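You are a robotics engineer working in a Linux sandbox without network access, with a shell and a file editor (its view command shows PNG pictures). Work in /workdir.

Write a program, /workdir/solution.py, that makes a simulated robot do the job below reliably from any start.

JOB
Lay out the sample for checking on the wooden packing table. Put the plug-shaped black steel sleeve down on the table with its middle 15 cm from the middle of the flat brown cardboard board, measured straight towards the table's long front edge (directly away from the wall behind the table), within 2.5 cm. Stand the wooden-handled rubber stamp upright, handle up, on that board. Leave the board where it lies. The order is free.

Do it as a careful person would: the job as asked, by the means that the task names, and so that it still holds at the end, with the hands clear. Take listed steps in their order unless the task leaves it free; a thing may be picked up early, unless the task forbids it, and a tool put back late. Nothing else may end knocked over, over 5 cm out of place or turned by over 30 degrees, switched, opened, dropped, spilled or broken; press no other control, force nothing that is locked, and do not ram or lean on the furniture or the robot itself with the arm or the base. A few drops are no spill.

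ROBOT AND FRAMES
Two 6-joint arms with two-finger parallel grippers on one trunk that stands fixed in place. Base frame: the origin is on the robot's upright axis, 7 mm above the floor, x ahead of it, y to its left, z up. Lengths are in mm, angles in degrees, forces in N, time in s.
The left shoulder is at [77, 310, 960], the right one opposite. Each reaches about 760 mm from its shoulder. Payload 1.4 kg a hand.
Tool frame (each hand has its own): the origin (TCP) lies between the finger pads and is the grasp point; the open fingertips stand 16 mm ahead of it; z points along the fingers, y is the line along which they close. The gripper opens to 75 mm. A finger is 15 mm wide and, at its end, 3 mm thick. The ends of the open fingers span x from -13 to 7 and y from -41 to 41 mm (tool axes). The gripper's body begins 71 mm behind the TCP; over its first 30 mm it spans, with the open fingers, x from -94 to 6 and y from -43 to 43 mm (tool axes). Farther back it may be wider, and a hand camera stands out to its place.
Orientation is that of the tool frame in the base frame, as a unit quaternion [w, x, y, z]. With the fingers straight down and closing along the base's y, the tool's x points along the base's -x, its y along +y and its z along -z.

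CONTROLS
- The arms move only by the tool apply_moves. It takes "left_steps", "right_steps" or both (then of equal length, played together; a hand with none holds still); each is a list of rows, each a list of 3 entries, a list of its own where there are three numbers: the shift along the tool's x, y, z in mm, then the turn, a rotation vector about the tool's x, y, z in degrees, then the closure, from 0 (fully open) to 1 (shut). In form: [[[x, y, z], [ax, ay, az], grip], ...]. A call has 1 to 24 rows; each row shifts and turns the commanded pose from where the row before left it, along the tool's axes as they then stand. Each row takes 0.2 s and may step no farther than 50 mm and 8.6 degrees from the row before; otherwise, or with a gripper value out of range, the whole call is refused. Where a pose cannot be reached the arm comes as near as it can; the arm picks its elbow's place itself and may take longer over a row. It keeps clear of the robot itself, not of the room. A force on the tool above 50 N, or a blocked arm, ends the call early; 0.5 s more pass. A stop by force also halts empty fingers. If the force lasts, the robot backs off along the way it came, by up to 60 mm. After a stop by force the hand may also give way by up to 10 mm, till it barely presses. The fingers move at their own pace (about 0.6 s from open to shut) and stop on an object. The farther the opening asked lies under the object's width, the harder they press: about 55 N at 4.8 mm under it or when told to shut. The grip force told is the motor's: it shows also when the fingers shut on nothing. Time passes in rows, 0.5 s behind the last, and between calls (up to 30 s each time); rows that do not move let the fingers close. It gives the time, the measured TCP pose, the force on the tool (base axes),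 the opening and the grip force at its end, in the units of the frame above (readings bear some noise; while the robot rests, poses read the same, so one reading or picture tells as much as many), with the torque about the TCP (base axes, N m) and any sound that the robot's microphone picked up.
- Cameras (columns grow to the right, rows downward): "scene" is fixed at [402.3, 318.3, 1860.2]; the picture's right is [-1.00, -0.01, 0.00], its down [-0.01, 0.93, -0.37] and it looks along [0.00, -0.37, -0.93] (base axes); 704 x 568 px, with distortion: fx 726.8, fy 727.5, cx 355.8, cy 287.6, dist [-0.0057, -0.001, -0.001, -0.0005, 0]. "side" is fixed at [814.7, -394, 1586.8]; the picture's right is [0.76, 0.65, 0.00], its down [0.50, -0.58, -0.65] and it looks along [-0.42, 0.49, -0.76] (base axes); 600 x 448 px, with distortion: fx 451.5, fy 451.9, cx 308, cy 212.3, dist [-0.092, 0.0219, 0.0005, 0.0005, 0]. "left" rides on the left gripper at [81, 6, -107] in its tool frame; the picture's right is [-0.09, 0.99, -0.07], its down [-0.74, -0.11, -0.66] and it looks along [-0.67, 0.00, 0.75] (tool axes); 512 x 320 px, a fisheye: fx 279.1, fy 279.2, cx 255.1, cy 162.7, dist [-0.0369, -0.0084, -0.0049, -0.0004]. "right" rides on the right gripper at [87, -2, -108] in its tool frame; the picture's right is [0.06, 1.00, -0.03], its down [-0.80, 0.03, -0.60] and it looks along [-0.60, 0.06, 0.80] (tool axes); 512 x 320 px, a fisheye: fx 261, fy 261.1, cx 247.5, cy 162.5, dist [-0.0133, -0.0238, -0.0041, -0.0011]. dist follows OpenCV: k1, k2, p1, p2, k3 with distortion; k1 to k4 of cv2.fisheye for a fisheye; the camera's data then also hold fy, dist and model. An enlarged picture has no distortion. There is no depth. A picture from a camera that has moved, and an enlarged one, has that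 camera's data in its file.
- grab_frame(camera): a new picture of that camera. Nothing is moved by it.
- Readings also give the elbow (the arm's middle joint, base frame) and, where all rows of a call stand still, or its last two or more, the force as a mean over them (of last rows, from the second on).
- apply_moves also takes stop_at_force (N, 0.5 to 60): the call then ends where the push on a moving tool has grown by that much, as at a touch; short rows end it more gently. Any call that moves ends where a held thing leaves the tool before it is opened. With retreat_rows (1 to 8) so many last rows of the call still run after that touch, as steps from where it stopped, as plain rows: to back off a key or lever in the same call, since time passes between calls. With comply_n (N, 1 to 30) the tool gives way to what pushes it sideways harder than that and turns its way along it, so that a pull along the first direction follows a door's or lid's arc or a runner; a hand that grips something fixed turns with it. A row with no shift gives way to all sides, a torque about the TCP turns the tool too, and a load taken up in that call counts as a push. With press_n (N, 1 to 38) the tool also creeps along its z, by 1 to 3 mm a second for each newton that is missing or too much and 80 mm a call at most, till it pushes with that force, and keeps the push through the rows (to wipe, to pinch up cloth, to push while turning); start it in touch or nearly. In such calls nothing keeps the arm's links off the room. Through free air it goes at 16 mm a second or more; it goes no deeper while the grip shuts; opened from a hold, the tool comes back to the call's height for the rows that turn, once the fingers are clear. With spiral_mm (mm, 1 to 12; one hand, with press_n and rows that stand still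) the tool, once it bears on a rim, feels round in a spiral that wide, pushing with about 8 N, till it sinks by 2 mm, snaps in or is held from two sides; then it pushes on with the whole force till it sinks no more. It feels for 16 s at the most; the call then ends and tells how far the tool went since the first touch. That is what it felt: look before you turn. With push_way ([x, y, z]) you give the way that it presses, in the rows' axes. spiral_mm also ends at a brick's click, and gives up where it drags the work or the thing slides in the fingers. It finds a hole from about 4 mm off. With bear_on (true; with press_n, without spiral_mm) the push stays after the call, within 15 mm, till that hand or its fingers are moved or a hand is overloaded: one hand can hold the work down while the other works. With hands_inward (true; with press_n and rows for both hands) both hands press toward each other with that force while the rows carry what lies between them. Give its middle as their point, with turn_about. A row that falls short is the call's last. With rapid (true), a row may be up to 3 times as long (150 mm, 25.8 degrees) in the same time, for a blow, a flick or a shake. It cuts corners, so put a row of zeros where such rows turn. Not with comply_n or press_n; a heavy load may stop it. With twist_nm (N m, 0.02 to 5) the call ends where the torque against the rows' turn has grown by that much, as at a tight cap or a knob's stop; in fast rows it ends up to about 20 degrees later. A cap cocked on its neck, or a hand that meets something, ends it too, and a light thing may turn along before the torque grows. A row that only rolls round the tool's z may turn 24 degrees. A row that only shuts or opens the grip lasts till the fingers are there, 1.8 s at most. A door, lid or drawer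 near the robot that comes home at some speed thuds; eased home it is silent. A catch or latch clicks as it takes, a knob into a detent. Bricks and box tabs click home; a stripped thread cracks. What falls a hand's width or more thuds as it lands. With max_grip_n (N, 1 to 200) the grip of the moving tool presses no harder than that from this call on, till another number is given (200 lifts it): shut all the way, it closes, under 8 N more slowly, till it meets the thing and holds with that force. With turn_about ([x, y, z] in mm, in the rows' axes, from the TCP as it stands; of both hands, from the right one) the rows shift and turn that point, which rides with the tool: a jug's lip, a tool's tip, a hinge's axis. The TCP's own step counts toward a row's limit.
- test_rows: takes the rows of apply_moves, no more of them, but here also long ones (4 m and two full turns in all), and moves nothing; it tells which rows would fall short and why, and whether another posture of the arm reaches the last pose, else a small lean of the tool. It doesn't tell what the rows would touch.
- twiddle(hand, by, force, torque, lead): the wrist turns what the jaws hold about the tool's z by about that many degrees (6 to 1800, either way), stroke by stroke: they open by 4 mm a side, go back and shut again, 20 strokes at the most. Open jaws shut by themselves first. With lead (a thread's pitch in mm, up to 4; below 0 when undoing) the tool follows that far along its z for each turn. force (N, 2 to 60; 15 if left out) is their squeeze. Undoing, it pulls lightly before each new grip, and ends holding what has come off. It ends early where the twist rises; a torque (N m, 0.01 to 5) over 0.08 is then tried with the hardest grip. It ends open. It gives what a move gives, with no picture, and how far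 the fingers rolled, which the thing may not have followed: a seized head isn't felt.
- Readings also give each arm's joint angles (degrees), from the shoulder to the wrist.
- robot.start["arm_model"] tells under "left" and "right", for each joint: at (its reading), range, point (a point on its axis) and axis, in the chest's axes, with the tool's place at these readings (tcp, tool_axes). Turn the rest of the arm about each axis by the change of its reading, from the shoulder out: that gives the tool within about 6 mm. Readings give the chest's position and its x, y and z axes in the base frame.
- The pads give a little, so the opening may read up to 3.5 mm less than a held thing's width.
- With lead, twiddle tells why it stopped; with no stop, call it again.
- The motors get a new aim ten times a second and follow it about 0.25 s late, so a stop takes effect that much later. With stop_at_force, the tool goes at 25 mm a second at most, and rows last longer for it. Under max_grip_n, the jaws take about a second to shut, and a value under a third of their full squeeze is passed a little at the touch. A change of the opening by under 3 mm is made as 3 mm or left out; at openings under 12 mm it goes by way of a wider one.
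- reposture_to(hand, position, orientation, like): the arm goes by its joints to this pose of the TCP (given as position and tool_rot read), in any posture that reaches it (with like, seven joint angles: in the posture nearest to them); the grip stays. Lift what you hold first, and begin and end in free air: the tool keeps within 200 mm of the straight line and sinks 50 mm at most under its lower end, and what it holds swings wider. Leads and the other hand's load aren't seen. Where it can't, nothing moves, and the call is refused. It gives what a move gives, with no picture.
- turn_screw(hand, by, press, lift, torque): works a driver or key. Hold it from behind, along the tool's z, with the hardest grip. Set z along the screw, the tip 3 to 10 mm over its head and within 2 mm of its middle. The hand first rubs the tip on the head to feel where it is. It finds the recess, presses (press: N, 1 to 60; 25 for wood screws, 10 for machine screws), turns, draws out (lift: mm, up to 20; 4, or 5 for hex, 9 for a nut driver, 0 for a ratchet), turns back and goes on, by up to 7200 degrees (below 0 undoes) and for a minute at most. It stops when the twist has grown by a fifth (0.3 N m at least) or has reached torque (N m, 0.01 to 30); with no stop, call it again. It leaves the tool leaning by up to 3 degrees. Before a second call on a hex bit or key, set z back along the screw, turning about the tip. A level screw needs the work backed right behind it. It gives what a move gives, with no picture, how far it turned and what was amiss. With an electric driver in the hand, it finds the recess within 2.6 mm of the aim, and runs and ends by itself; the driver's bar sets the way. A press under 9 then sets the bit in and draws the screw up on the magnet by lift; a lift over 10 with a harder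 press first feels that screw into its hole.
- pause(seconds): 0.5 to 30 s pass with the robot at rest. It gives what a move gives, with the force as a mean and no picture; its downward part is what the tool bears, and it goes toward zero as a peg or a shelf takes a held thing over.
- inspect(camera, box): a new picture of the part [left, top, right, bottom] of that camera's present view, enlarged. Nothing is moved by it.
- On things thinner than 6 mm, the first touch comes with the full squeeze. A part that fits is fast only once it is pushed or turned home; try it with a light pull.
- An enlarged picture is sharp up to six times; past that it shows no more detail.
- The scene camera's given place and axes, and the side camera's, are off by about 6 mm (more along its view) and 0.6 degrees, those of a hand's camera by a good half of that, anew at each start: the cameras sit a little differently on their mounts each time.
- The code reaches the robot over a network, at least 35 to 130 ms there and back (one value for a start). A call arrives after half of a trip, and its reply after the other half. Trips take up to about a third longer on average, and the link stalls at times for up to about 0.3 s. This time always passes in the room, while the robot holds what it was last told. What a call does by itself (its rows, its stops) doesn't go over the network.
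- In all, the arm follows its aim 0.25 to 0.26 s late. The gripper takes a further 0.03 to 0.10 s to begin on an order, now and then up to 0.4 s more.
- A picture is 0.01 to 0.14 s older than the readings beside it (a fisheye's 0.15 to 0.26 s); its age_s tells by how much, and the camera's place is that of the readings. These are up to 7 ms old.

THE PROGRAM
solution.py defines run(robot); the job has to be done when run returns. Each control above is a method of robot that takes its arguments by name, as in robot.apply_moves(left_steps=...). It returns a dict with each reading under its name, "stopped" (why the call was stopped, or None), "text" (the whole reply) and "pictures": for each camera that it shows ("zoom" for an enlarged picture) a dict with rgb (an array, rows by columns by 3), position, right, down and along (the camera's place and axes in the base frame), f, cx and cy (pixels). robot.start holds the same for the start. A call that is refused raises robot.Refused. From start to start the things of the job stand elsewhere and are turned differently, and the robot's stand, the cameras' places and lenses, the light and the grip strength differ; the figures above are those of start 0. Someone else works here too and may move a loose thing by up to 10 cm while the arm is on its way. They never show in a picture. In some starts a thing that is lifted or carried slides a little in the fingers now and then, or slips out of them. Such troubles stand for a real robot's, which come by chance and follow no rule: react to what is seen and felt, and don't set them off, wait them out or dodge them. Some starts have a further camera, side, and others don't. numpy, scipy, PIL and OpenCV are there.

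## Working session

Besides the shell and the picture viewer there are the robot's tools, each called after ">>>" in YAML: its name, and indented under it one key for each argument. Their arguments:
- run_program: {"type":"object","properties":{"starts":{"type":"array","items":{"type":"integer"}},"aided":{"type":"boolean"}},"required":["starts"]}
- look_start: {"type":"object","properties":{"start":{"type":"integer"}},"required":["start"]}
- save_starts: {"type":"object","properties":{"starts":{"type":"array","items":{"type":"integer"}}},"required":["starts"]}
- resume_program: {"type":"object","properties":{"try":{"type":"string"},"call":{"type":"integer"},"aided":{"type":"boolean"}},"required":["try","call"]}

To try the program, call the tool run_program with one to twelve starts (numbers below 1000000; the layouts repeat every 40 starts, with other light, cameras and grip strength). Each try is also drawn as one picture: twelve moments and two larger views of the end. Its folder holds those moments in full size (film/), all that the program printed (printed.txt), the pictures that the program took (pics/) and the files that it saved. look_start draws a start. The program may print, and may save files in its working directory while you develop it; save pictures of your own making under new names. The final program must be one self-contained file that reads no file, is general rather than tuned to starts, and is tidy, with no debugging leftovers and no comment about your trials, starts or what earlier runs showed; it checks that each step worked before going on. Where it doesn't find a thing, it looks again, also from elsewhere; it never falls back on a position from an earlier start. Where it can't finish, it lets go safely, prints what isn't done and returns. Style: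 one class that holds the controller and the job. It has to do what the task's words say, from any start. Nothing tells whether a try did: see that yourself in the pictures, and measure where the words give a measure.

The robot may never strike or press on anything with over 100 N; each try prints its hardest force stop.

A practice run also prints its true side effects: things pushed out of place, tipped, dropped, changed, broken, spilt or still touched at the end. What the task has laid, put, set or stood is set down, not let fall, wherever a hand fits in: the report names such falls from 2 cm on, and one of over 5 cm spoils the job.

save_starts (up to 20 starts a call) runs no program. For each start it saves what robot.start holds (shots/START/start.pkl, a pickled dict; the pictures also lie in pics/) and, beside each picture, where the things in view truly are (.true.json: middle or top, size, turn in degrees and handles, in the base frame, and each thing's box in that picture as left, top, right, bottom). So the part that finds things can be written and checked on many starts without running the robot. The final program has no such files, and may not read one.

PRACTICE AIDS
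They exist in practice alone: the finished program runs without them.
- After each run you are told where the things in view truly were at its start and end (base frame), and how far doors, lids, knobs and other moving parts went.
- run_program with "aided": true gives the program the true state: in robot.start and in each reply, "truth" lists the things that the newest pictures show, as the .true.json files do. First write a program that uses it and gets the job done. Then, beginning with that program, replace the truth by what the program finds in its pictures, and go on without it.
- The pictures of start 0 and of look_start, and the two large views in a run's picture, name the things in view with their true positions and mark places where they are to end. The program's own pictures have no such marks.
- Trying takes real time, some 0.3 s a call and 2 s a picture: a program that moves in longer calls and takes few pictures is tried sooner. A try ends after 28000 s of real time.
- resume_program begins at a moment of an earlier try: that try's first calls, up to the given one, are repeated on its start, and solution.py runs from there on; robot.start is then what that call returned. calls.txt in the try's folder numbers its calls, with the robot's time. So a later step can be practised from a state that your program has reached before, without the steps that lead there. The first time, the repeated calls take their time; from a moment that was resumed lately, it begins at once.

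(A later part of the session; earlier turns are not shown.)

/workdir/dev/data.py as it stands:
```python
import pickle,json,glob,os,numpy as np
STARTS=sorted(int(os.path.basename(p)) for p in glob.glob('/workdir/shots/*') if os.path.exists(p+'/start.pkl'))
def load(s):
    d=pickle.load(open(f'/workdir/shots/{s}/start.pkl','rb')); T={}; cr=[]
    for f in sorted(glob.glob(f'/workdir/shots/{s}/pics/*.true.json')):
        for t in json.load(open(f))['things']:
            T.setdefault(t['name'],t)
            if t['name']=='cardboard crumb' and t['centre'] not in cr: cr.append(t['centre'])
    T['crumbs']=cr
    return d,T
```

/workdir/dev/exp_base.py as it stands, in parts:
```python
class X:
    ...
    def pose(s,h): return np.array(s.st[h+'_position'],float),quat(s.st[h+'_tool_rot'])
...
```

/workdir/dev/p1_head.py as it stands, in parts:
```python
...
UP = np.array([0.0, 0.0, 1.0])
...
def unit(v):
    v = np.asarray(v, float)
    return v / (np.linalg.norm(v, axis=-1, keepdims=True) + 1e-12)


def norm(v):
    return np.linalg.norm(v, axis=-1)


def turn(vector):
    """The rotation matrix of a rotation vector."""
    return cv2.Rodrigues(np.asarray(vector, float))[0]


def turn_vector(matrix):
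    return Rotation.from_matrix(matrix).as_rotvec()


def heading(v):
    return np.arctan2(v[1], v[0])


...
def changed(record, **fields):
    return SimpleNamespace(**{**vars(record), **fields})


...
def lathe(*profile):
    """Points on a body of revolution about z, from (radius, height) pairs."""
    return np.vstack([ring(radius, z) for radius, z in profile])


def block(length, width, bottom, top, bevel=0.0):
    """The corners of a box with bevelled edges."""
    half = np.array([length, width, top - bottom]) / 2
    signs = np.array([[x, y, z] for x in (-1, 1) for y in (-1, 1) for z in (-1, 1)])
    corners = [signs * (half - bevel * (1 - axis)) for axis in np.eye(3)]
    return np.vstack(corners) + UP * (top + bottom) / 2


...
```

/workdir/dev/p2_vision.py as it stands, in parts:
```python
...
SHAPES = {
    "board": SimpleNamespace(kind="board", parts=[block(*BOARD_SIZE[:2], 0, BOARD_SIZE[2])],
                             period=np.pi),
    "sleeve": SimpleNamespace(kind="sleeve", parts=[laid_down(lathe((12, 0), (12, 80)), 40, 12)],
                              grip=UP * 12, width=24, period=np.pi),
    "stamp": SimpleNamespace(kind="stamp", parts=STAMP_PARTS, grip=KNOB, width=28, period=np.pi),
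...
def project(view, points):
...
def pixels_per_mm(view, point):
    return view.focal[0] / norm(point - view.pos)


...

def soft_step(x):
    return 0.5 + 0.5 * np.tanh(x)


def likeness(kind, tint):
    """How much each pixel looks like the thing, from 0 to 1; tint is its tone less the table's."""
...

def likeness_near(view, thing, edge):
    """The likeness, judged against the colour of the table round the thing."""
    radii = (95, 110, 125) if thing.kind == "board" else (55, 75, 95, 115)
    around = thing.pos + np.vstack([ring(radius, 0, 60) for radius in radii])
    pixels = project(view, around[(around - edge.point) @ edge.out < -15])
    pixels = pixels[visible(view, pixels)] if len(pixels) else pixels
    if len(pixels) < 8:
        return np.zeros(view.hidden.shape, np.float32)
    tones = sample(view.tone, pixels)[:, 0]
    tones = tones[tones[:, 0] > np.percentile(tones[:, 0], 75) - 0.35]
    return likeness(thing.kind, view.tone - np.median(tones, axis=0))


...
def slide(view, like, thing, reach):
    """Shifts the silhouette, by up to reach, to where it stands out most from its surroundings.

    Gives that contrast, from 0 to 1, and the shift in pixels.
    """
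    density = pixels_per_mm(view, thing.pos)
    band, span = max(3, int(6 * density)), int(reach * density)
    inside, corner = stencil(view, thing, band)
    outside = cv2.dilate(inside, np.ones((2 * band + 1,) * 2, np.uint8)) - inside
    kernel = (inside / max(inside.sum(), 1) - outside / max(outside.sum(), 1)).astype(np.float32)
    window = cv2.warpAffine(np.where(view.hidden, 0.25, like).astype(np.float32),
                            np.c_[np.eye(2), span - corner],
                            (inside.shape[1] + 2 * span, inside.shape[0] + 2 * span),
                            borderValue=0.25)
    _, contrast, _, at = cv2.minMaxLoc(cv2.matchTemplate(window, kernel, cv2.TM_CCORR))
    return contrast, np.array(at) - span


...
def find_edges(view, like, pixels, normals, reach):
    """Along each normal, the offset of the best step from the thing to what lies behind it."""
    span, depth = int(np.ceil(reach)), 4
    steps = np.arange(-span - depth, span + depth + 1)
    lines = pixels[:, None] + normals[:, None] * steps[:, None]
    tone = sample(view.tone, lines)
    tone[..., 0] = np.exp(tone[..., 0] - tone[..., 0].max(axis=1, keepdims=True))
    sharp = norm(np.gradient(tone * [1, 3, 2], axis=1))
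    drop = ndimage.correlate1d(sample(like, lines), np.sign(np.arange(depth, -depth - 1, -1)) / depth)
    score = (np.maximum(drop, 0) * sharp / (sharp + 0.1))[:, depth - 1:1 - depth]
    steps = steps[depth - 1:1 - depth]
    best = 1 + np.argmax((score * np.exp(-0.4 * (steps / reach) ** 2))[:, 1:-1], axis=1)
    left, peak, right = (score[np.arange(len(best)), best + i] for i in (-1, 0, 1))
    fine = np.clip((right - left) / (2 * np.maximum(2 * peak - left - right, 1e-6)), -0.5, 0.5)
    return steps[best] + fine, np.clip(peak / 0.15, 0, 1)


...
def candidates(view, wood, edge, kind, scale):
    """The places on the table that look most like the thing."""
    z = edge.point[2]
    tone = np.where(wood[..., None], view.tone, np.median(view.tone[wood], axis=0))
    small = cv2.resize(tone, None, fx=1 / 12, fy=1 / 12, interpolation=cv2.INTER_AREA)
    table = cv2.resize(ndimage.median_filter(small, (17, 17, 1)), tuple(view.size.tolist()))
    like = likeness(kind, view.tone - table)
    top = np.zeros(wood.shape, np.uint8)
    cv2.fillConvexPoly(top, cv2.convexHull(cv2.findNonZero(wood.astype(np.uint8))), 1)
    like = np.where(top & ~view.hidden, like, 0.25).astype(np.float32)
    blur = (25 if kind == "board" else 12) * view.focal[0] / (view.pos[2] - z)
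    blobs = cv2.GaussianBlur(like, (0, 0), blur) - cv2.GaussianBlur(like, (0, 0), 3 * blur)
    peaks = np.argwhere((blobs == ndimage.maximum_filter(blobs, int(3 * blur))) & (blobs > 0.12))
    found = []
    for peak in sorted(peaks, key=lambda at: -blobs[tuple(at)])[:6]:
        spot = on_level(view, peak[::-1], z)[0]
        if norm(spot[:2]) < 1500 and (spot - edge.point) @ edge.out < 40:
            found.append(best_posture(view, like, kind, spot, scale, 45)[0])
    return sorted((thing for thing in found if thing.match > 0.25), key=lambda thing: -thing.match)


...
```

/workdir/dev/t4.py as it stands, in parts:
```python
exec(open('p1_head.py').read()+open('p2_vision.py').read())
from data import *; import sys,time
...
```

View /workdir/dev/m1.png

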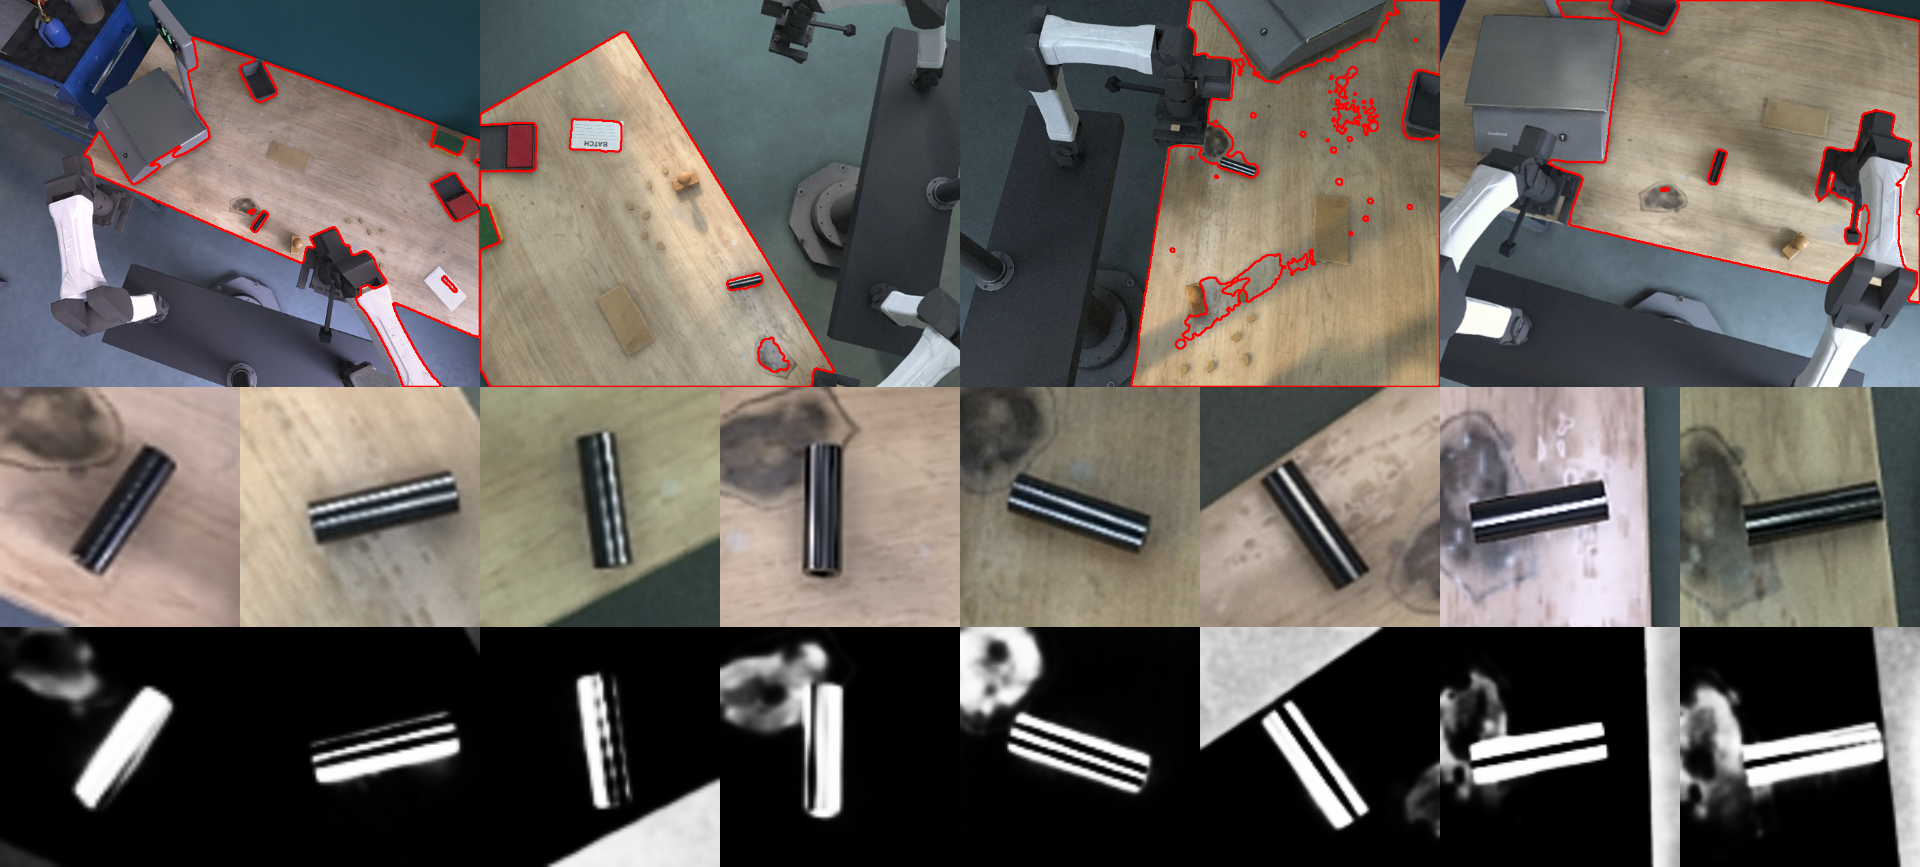

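```bash
cd /workdir/dev && python3 - <<'E'
s=open('p2_vision.py').read()
a=s.index('def soft_step'); b=s.index('def likeness_near')
s=s[:a]+'''def likeness(kind, tint, density):
    """Each pixel's look: 0 like the table, 1 like the thing. tint is its tone less the table's."""
    light, red, yellow = np.moveaxis(tint, -1, 0)
    if kind == "sleeve":
        glint = 2 * int(4.5 * density + 0.5) + 1
        disc = cv2.getStructuringElement(cv2.MORPH_ELLIPSE, (glint, glint))
        like = (1 - np.exp(cv2.morphologyEx(light, cv2.MORPH_OPEN, disc))) / 0.55 - 0.35
    elif kind == "stamp":
        like = np.minimum((red + 0.3 * yellow) / 0.22, 3 * (light + 1.7))
    else:
        like = (0.5 * red + yellow - 0.15 * np.maximum(light, -0.3)) / 0.18
        like = np.minimum(like, 4 * (light + 1.1))
    return np.clip(like, -0.7, 1.7).astype(np.float32)


def decided(like):
    """The likeness pushed towards 0 or 1."""
    return 0.5 + 0.5 * np.tanh((like - 0.53) / 0.22)


'''+s[b:]
s=s.replace("return likeness(thing.kind, view.tone - np.median(tones, axis=0))","return likeness(thing.kind, view.tone - np.median(tones, axis=0), pixels_per_mm(view, thing.pos))")
s=s.replace('''    window = cv2.warpAffine(np.where(view.hidden, 0.25, like).astype(np.float32),
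                            np.c_[np.eye(2), span - corner],
                            (inside.shape[1] + 2 * span, inside.shape[0] + 2 * span),
                            borderValue=0.25)
''','''    shift, size = np.c_[np.eye(2), span - corner], np.add(inside.shape[::-1], 2 * span).tolist()
    unseen = cv2.warpAffine(view.hidden.view(np.uint8), shift, size, borderValue=1)
    window = np.where(unseen, 0.25, decided(cv2.warpAffine(like, shift, size))).astype(np.float32)
''')
s=s.replace("score = (np.maximum(drop, 0) * sharp","score = (np.clip(drop - 0.1, 0, 1) * sharp")
s=s.replace('''    like = likeness(kind, view.tone - table)
''','''    density = view.focal[0] / (view.pos[2] - z)
    like = likeness(kind, view.tone - table, density)
''')
s=s.replace('''    like = np.where(top & ~view.hidden, like, 0.25).astype(np.float32)
    blur = (25 if kind == "board" else 12) * view.focal[0] / (view.pos[2] - z)
    blobs = cv2.GaussianBlur(like, (0, 0), blur) - cv2.GaussianBlur(like, (0, 0), 3 * blur)
''','''    view = changed(view, hidden=view.hidden | (top == 0))
    marks = np.where(view.hidden, 0.25, decided(like)).astype(np.float32)
    if kind != "board":
        marks = cv2.morphologyEx(marks, cv2.MORPH_TOPHAT, np.ones((int(55 * density),) * 2, np.uint8))
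    blur = (25 if kind == "board" else 12) * density
    blobs = cv2.GaussianBlur(marks, (0, 0), blur) - cv2.GaussianBlur(marks, (0, 0), 3 * blur)
''')
s=s.replace("key=lambda at: -blobs[tuple(at)])[:6]","key=lambda at: -blobs[tuple(at)])[:8]")
open('p2_vision.py','w').write(s)
E
cat > p3_arm.py <<'E'
# ---------------------------------------------------------------- the arms

FULL_GAP = 75.0
FINGERTIPS = np.array([[5.2, -39.5, 16.0], [5.2, 39.5, 16.0]])


def attitude(azimuth, pitch):
    """The tool's axes with the fingers leaning by pitch towards azimuth and closing level."""
    return turn(UP * azimuth) @ turn([0, -pitch, 0]) @ np.diag([-1.0, 1.0, -1.0])


def read_pose(reply, name):
    w, x, y, z = reply[name + "_tool_rot"]
    return np.array(reply[name + "_position"], float), Rotation.from_quat([x, y, z, w]).as_matrix()


def make_arm(start, name):
    """An arm's joints in the base frame, what it was last told and what is learnt about it."""
    model = start["arm_model"][name]
    chest, origin = np.array(start["chest axes"]), np.array(start["chest position"])
    joints = [i for i, axis in enumerate(model["axis"]) if np.any(axis)]
    return SimpleNamespace(
        name=name, joints=joints, zero=np.radians(model["at"])[joints],
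        limits=np.radians(model["range"])[joints].T,
        points=(model["point"] @ chest + origin)[joints], axes=unit(model["axis"] @ chest)[joints],
        tcp=model["tcp"] @ chest + origin,
        tool=Rotation.from_matrix((model["tool_axes"] @ chest).T).as_matrix(),
        aim=read_pose(start, name), gap=FULL_GAP, holding=None, parked=False,
        lens_shift=None, offset=np.zeros(3))


def forward(arm, angles):
    """The tool's pose at these joint angles, and each joint's place and axis."""
    rot, shift, points, axes = np.eye(3), np.zeros(3), [], []
    for point, axis, angle in zip(arm.points, arm.axes, angles - arm.zero):
        points.append(rot @ point + shift)
        axes.append(rot @ axis)
        rot = rot @ turn(axis * angle)
        shift = points[-1] - rot @ point
    return (rot @ arm.tcp + shift, rot @ arm.tool), np.array(points), np.array(axes)


def bearing(arm, point):
    return heading(point - arm.points[0])


def inverse(arm, pose):
    """Joint angles that reach the pose a little inside their limits, or None."""
    low, high = arm.limits + np.radians([[2, 2, 22, 2, 8, 3], [-2, -2, -2, -1, -8, -3]])
    angles = np.r_[bearing(arm, pose[0]) * arm.axes[0, 2], np.radians([10, 100, 40, 90, 0])]
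    for _ in range(25):
        (pos, rot), points, axes = forward(arm, angles)
        error = np.r_[pose[0] - pos, 200 * cv2.Rodrigues(pose[1] @ rot.T)[0].ravel()]
        if norm(error) < 0.3:
            return angles
        jacobian = np.vstack([np.cross(axes, pos - points).T, 200 * axes.T])
        step = np.linalg.solve(jacobian.T @ jacobian + 30 * np.eye(6), jacobian.T @ error)
        angles = np.clip(angles + step * min(1, 0.5 / np.abs(step).max()), low, high)
    return None


def shifted(pose, shift):
    return pose[0] + shift, pose[1]


def backed(pose, distance):
    """The pose drawn back along the fingers."""
    return shifted(pose, -distance * pose[1][:, 2])


def straight(start, end, step):
    """Poses at most step apart on the straight way from start to end."""
    twist = turn_vector(end[1] @ start[1].T)
    count = int(max(norm(end[0] - start[0]) / step, np.degrees(norm(twist)) / min(7, step / 3))) + 1
    return [(start[0] + share * (end[0] - start[0]), turn(share * twist) @ start[1])
            for share in np.arange(1, count + 1) / count]


def hand_parts(gap):
    """The fingers, the gripper's body, the wrist and the camera, as convex parts in tool axes."""
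    finger = np.array([[7, 0, 16], [-6, 0, 16], [7, 4, 16], [16, 0, -62], [-55, 0, -45],
                       [-8, 36, -38], [-18, 44, -55], [-50, 44, -55]]) + [0, gap / 2, 0]
    return [finger, finger * [1, -1, 1], block(108, 96, -101, -58) + [-40, 0, 0],
            lathe((34, -200), (34, -101)) + [-44, 0, 0], block(30, 30, -132, -102) + [92, 0, 0]]


def hand_points(gap):
    """Points spread over the hand, for judging its distance from things."""
    corners = [np.unique(part, axis=0)[::1 + len(part) // 30] for part in hand_parts(gap)]
    between = [(part[:, None] + part[None]).reshape(-1, 3) / 2 for part in corners[:3]]
    return np.unique(np.vstack(corners + between), axis=0)


def distance_from(thing, points):
    """The least distance of the points from the boxes round the thing's parts."""
    local = (points - thing.pos) @ thing.rot / thing.scale
    gaps = [np.maximum(part.min(axis=0) - local, local - part.max(axis=0))
            for part in SHAPES[thing.shape].parts]
    return min(np.min(norm(np.maximum(gap, 0)) + np.minimum(gap.max(axis=1), 0)) for gap in gaps)


def find_lens_shift(view, pose):
    """How far a hand camera truly sits from its given place, judged by the open fingertips."""
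    tips = pose[0] + FINGERTIPS @ pose[1].T
    red = np.exp(view.tone @ [1, 2 / 3, 1 / 3])
    found = []
    for u, v in np.round(project(view, tips)).astype(int):
        patch = red[v - 28:v + 32, u - 30:u + 30]
        dark, bright = np.percentile(patch, [3, 65])
        labels, count = ndimage.label(patch < (dark + bright) / 2)
        if bright < 1.6 * dark or not count:
            return None
        rows, columns = np.nonzero(labels == 1 + np.argmax(np.bincount(labels.ravel())[1:]))
        if rows.min() == 0 or rows.max() < 59 or np.ptp(columns[rows <= rows.min() + 8]) > 16:
            return None
        found.append([u - 30 + columns[rows <= rows.min() + 1].mean(), v - 28.5 + rows.min()])
    fit = least_squares(lambda d: (project(view, tips - pose[1] @ d) - found).ravel(), np.zeros(3))
    return fit.x if norm(fit.x) < 14 and np.abs(fit.fun).max() < 2 else None


E
python3 t4.py scene | cut -c1-190
```

```text
  0 e -1.0 | board  -5   3 y -0 s0.981 c0.58/0.33 m0.58 | stamp  -9   5 y -1 s0.941 c0.69/0.55 m0.83/0.60 | sleeve  -6   2 y -0 s0.956 c0.66/0.40 m0.81/0.50  1.2s
  1 e  0.4 | board  -1  11 y  1 s0.978 c0.72 m0.78 | stamp  -1  10 y  1 s0.980 c0.72 m0.72 | sleeve  -1  10 y  0 s0.970 c0.85/0.54 m0.91  0.8s
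  2 e  0.2 | board   9   6 y  1 s0.991 c0.85/0.26 m0.86 | stamp   7   6 y  1 s0.999 c0.81/0.27 m0.90 | sleeve   9   7 y  0 s0.978 c0.75/0.50 m0.93/0.47  1.1s
  3 e  0.8 | board   1  -7 y  1 s0.978 c0.84 m0.86 | stamp   2  -8 y -0 s0.985 c0.80/0.28 m0.91 | sleeve   2  -7 y -0 s0.946 c0.79/0.44 m0.93/0.44  1.3s
  4 e  0.1 | board  -6   1 y  0 s0.978 c0.67/0.26 m0.78 | stamp  -7   3 y -2 s0.965 c0.69/0.47 m0.79/0.47 | sleeve  -4   2 y -0 s0.962 c0.71/0.48 m0.93  1.5s
  5 e  0.6 | board  -3  -5 y  1 s0.963 c0.73/0.42 m0.77 | stamp  -1  -5 y  2 s0.935 c0.71/0.55 m0.87/0.64 | sleeve  -2  -4 y -0 s0.950 c0.72/0.50 m0.90/0.56  1.6s
  6 e  0.7 | board   1 -10 y  1 s0.973 c0.74 m0.85 | stamp   3 -10 y  1 s0.970 c0.70 m0.86 | sleeve   3 -12 y  1 s0.907 c0.68/0.68 m0.87/0.87  0.9s
  7 e  0.3 | board   8 -14 y  2 s0.981 c0.71 m0.83 | stamp   6 -15 y  1 s0.966 c0.70 m0.85 | sleeve   6 -14 y -1 s0.981 c0.63 m0.83  0.8s
  8 e -0.3 | board  14  -1 y  0 s0.981 c0.80 m0.90 | stamp  14  -2 y -0 s0.997 c0.81/0.29 m0.89 | sleeve  16  -2 y -1 s0.974 c0.72/0.54 m0.90/0.51  1.3s
  9 e  0.1 | board  17   1 y  1 s0.973 c0.74/0.59 m0.77/0.67 | stamp  15  -1 y -0 s0.963 c0.79/0.50 m0.86/0.54 | sleeve  15  -1 y  0 s0.953 c0.71/0.47 m0.89  1.3s
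 10 e-32.2 | board   2  -0 y  1 s0.974 c0.65/0.46 m0.74/0.58 | stamp   0  -0 y -1 s0.958 c0.67/0.55 m0.82/0.61 | sleeve   0   0 y -1 s0.951 c0.55/0.47 m0.85/0.51  1.5s
 11 e  0.7 | board  11  -1 y  1 s0.982 c0.78/0.27 m0.90 | stamp  12  -1 y  2 s0.978 c0.77 m0.86 | sleeve   9  -1 y  0 s0.947 c0.71/0.47 m0.93/0.50  1.3s
 12 e -0.5 | board -12  -4 y -0 s0.956 c0.62/0.56 m0.74/0.73 | stamp -12  -4 y -1 s0.985 c0.68 m0.79 | sleeve -10  -4 y  0 s0.972 c0.70/0.69 m0.85/0.85  1.1s
 13 e -0.4 | board  11  -3 y  0 s0.994 c0.85 m0.93 | stamp  10  -3 y -0 s0.995 c0.84 m0.92 | sleeve  11   0 y -0 s0.968 c0.75/0.47 m0.94/0.53  0.9s
 14 e  0.2 | board   6  -1 y  1 s0.970 c0.69/0.42 m0.74 | stamp   5  -1 y  1 s0.962 c0.65/0.58 m0.81/0.62 | sleeve -11 -434 y 20 s1.179 c0.52/0.50 m0.60/0.56  1.3s
 15 e  0.0 | board  -5   6 y  0 s0.961 c0.75/0.43 m0.80 | stamp  -3   4 y -1 s0.984 c0.78/0.59 m0.83/0.63 | sleeve  -3   5 y  0 s0.954 c0.73/0.49 m0.90/0.56  1.5s
 16 e  0.5 | board 132 -536 y-22 s0.801 c0.57/0.51 m0.68/0.64 | stamp  -3 -14 y -1 s1.000 c0.73/0.55 m0.83/0.58 | sleeve  -2 -11 y -0 s0.956 c0.85/0.64 m0.92/0.53  1.2s
 17 e  0.1 | board   4  -9 y  0 s0.977 c0.84 m0.86 | stamp   3 -10 y  1 s0.984 c0.84/0.29 m0.88 | sleeve   3 -10 y  0 s0.955 c0.85/0.45 m0.94/0.49  1.0s
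 18 e  0.1 | board  -5 -19 y  1 s0.951 c0.75 m0.88 | stamp  -1 -17 y  1 s0.985 c0.58 m0.75 | sleeve  -4 -24 y  0 s0.966 c0.64/0.41 m0.81/0.51  0.9s
 19 e  0.1 | board  -7  -3 y  1 s0.963 c0.71 m0.71 | stamp NONE [0.43]| sleeve  -9  -6 y  1 s0.971 c0.75/0.49 m0.96/0.57  0.9s
 20 e  0.2 | board   3  -2 y  1 s0.982 c0.75 m0.88 | stamp   3  -5 y  0 s1.006 c0.73/0.28 m0.88 | sleeve   2  -3 y  0 s0.982 c0.68/0.53 m0.94/0.56  1.1s
 21 e -0.2 | board   4  -8 y  0 s0.970 c0.73 m0.85 | stamp   4  -7 y -1 s0.964 c0.54/0.26 m0.73 | sleeve   5  -9 y  0 s0.960 c0.65/0.35 m0.88  1.0s
 23 e -0.1 | board  -2  15 y  0 s0.968 c0.79/0.60 m0.85/0.68 | stamp  -4  14 y -1 s1.007 c0.70/0.51 m0.86/0.68 | sleeve  -5  16 y -0 s0.962 c0.51/0.47 m0.52/0.51  1.2s
 24 e -0.5 | board  -1  -9 y  0 s0.979 c0.63 m0.76 | stamp  -1  -8 y -1 s0.977 c0.79 m0.90 | sleeve  -1  -9 y -0 s0.949 c0.78/0.44 m0.90/0.45  0.8s
 25 e -0.6 | board  -3  -8 y -0 s0.963 c0.73/0.27 m0.82 | stamp  -2  -8 y  1 s0.967 c0.64/0.42 m0.82 | sleeve  -1 -11 y -0 s0.972 c0.54/0.50 m0.79/0.56  1.4s
 26 e -0.1 | board  -0  -1 y  1 s0.968 c0.68 m0.75 | stamp  -1  -5 y  0 s0.983 c0.84/0.31 m0.90 | sleeve  -2  -3 y -0 s0.965 c0.83/0.54 m0.93  1.2s
 27 e -0.1 | board  13   3 y  0 s0.982 c0.86/0.50 m0.90/0.75 | stamp  11   6 y  1 s0.984 c0.79/0.57 m0.88/0.61 | sleeve  12   6 y -0 s0.978 c0.79/0.38 m0.90/0.53  1.4s
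 40 e -0.9 | board  14  -4 y -0 s0.974 c0.72 m0.76 | stamp  10  -1 y -0 s0.986 c0.68 m0.90 | sleeve  14  -1 y -1 s0.985 c0.65/0.65 m0.82/0.42  1.0s
 41 e -0.2 | board  12 -17 y  0 s0.981 c0.78/0.56 m0.88/0.67 | stamp   9 -17 y -1 s0.994 c0.75/0.55 m0.79/0.62 | sleeve  13 -17 y -0 s0.965 c0.83/0.48 m0.91/0.49  1.4s
 42 e -0.2 | board   1 -17 y  1 s0.981 c0.84/0.34 m0.88 | stamp   1 -16 y  0 s0.992 c0.82 m0.86 | sleeve   2 -17 y -0 s0.959 c0.73/0.32 m0.93  1.1s
 43 e  1.0 | board -25  -4 y  2 s0.956 c0.54 m0.57 | stamp -27  -7 y -2 s0.961 c0.67 m0.73 | sleeve -27  -4 y -0 s0.939 c0.72/0.54 m0.85/0.58  0.9s
 44 e  0.1 | board  -3  -0 y  0 s0.961 c0.71/0.39 m0.67 | stamp  -5   3 y -1 s0.956 c0.68/0.47 m0.76/0.57 | sleeve  -2   1 y  0 s0.961 c0.71/0.49 m0.91/0.49  1.6s
 45 e  0.2 | board   3  13 y  0 s0.981 c0.78/0.42 m0.80 | stamp  -5  12 y -1 s0.997 c0.71/0.53 m0.88/0.61 | sleeve  -1  14 y -0 s0.972 c0.73/0.54 m0.93  1.5s
 46 e -0.0 | board  -9   5 y  0 s0.977 c0.74/0.40 m0.90 | stamp  -8   6 y  0 s0.981 c0.77 m0.88 | sleeve  -6   6 y  1 s0.935 c0.72/0.50 m0.86/0.55  1.2s
 47 e  0.4 | board  13   1 y  1 s0.983 c0.68 m0.78 | stamp  13  -0 y  0 s0.986 c0.74/0.56 m0.85/0.60 | sleeve  13  -0 y -0 s0.975 c0.63/0.41 m0.86/0.50  1.3s
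 48 e  0.6 | board  -1   2 y  1 s0.978 c0.66 m0.79 | stamp   0  -0 y  0 s0.998 c0.57 m0.74 | sleeve  -2   0 y -1 s0.965 c0.73/0.50 m0.89/0.62  1.0s
 49 e  0.2 | board -12   9 y  1 s0.962 c0.73 m0.73 | stamp -13   9 y -0 s0.974 c0.83 m0.91 | sleeve -13   8 y  0 s0.977 c0.79/0.79 m0.93/0.93  0.8s
 50 e  0.3 | board   3 -24 y  1 s0.993 c0.70/0.42 m0.83/0.59 | stamp   1 -28 y  0 s0.984 c0.67/0.53 m0.81/0.58 | sleeve   0 -24 y  1 s0.963 c0.69/0.49 m0.93/0.50  1.2s
 52 e -0.1 | board 390 -362 y-30 s0.923 c0.60/0.35 m0.62/0.62 | stamp   2   1 y -2 s0.980 c0.68/0.50 m0.78/0.50 | sleeve   0   5 y -0 s0.940 c0.73/0.54 m0.83/0.58  1.5s
```

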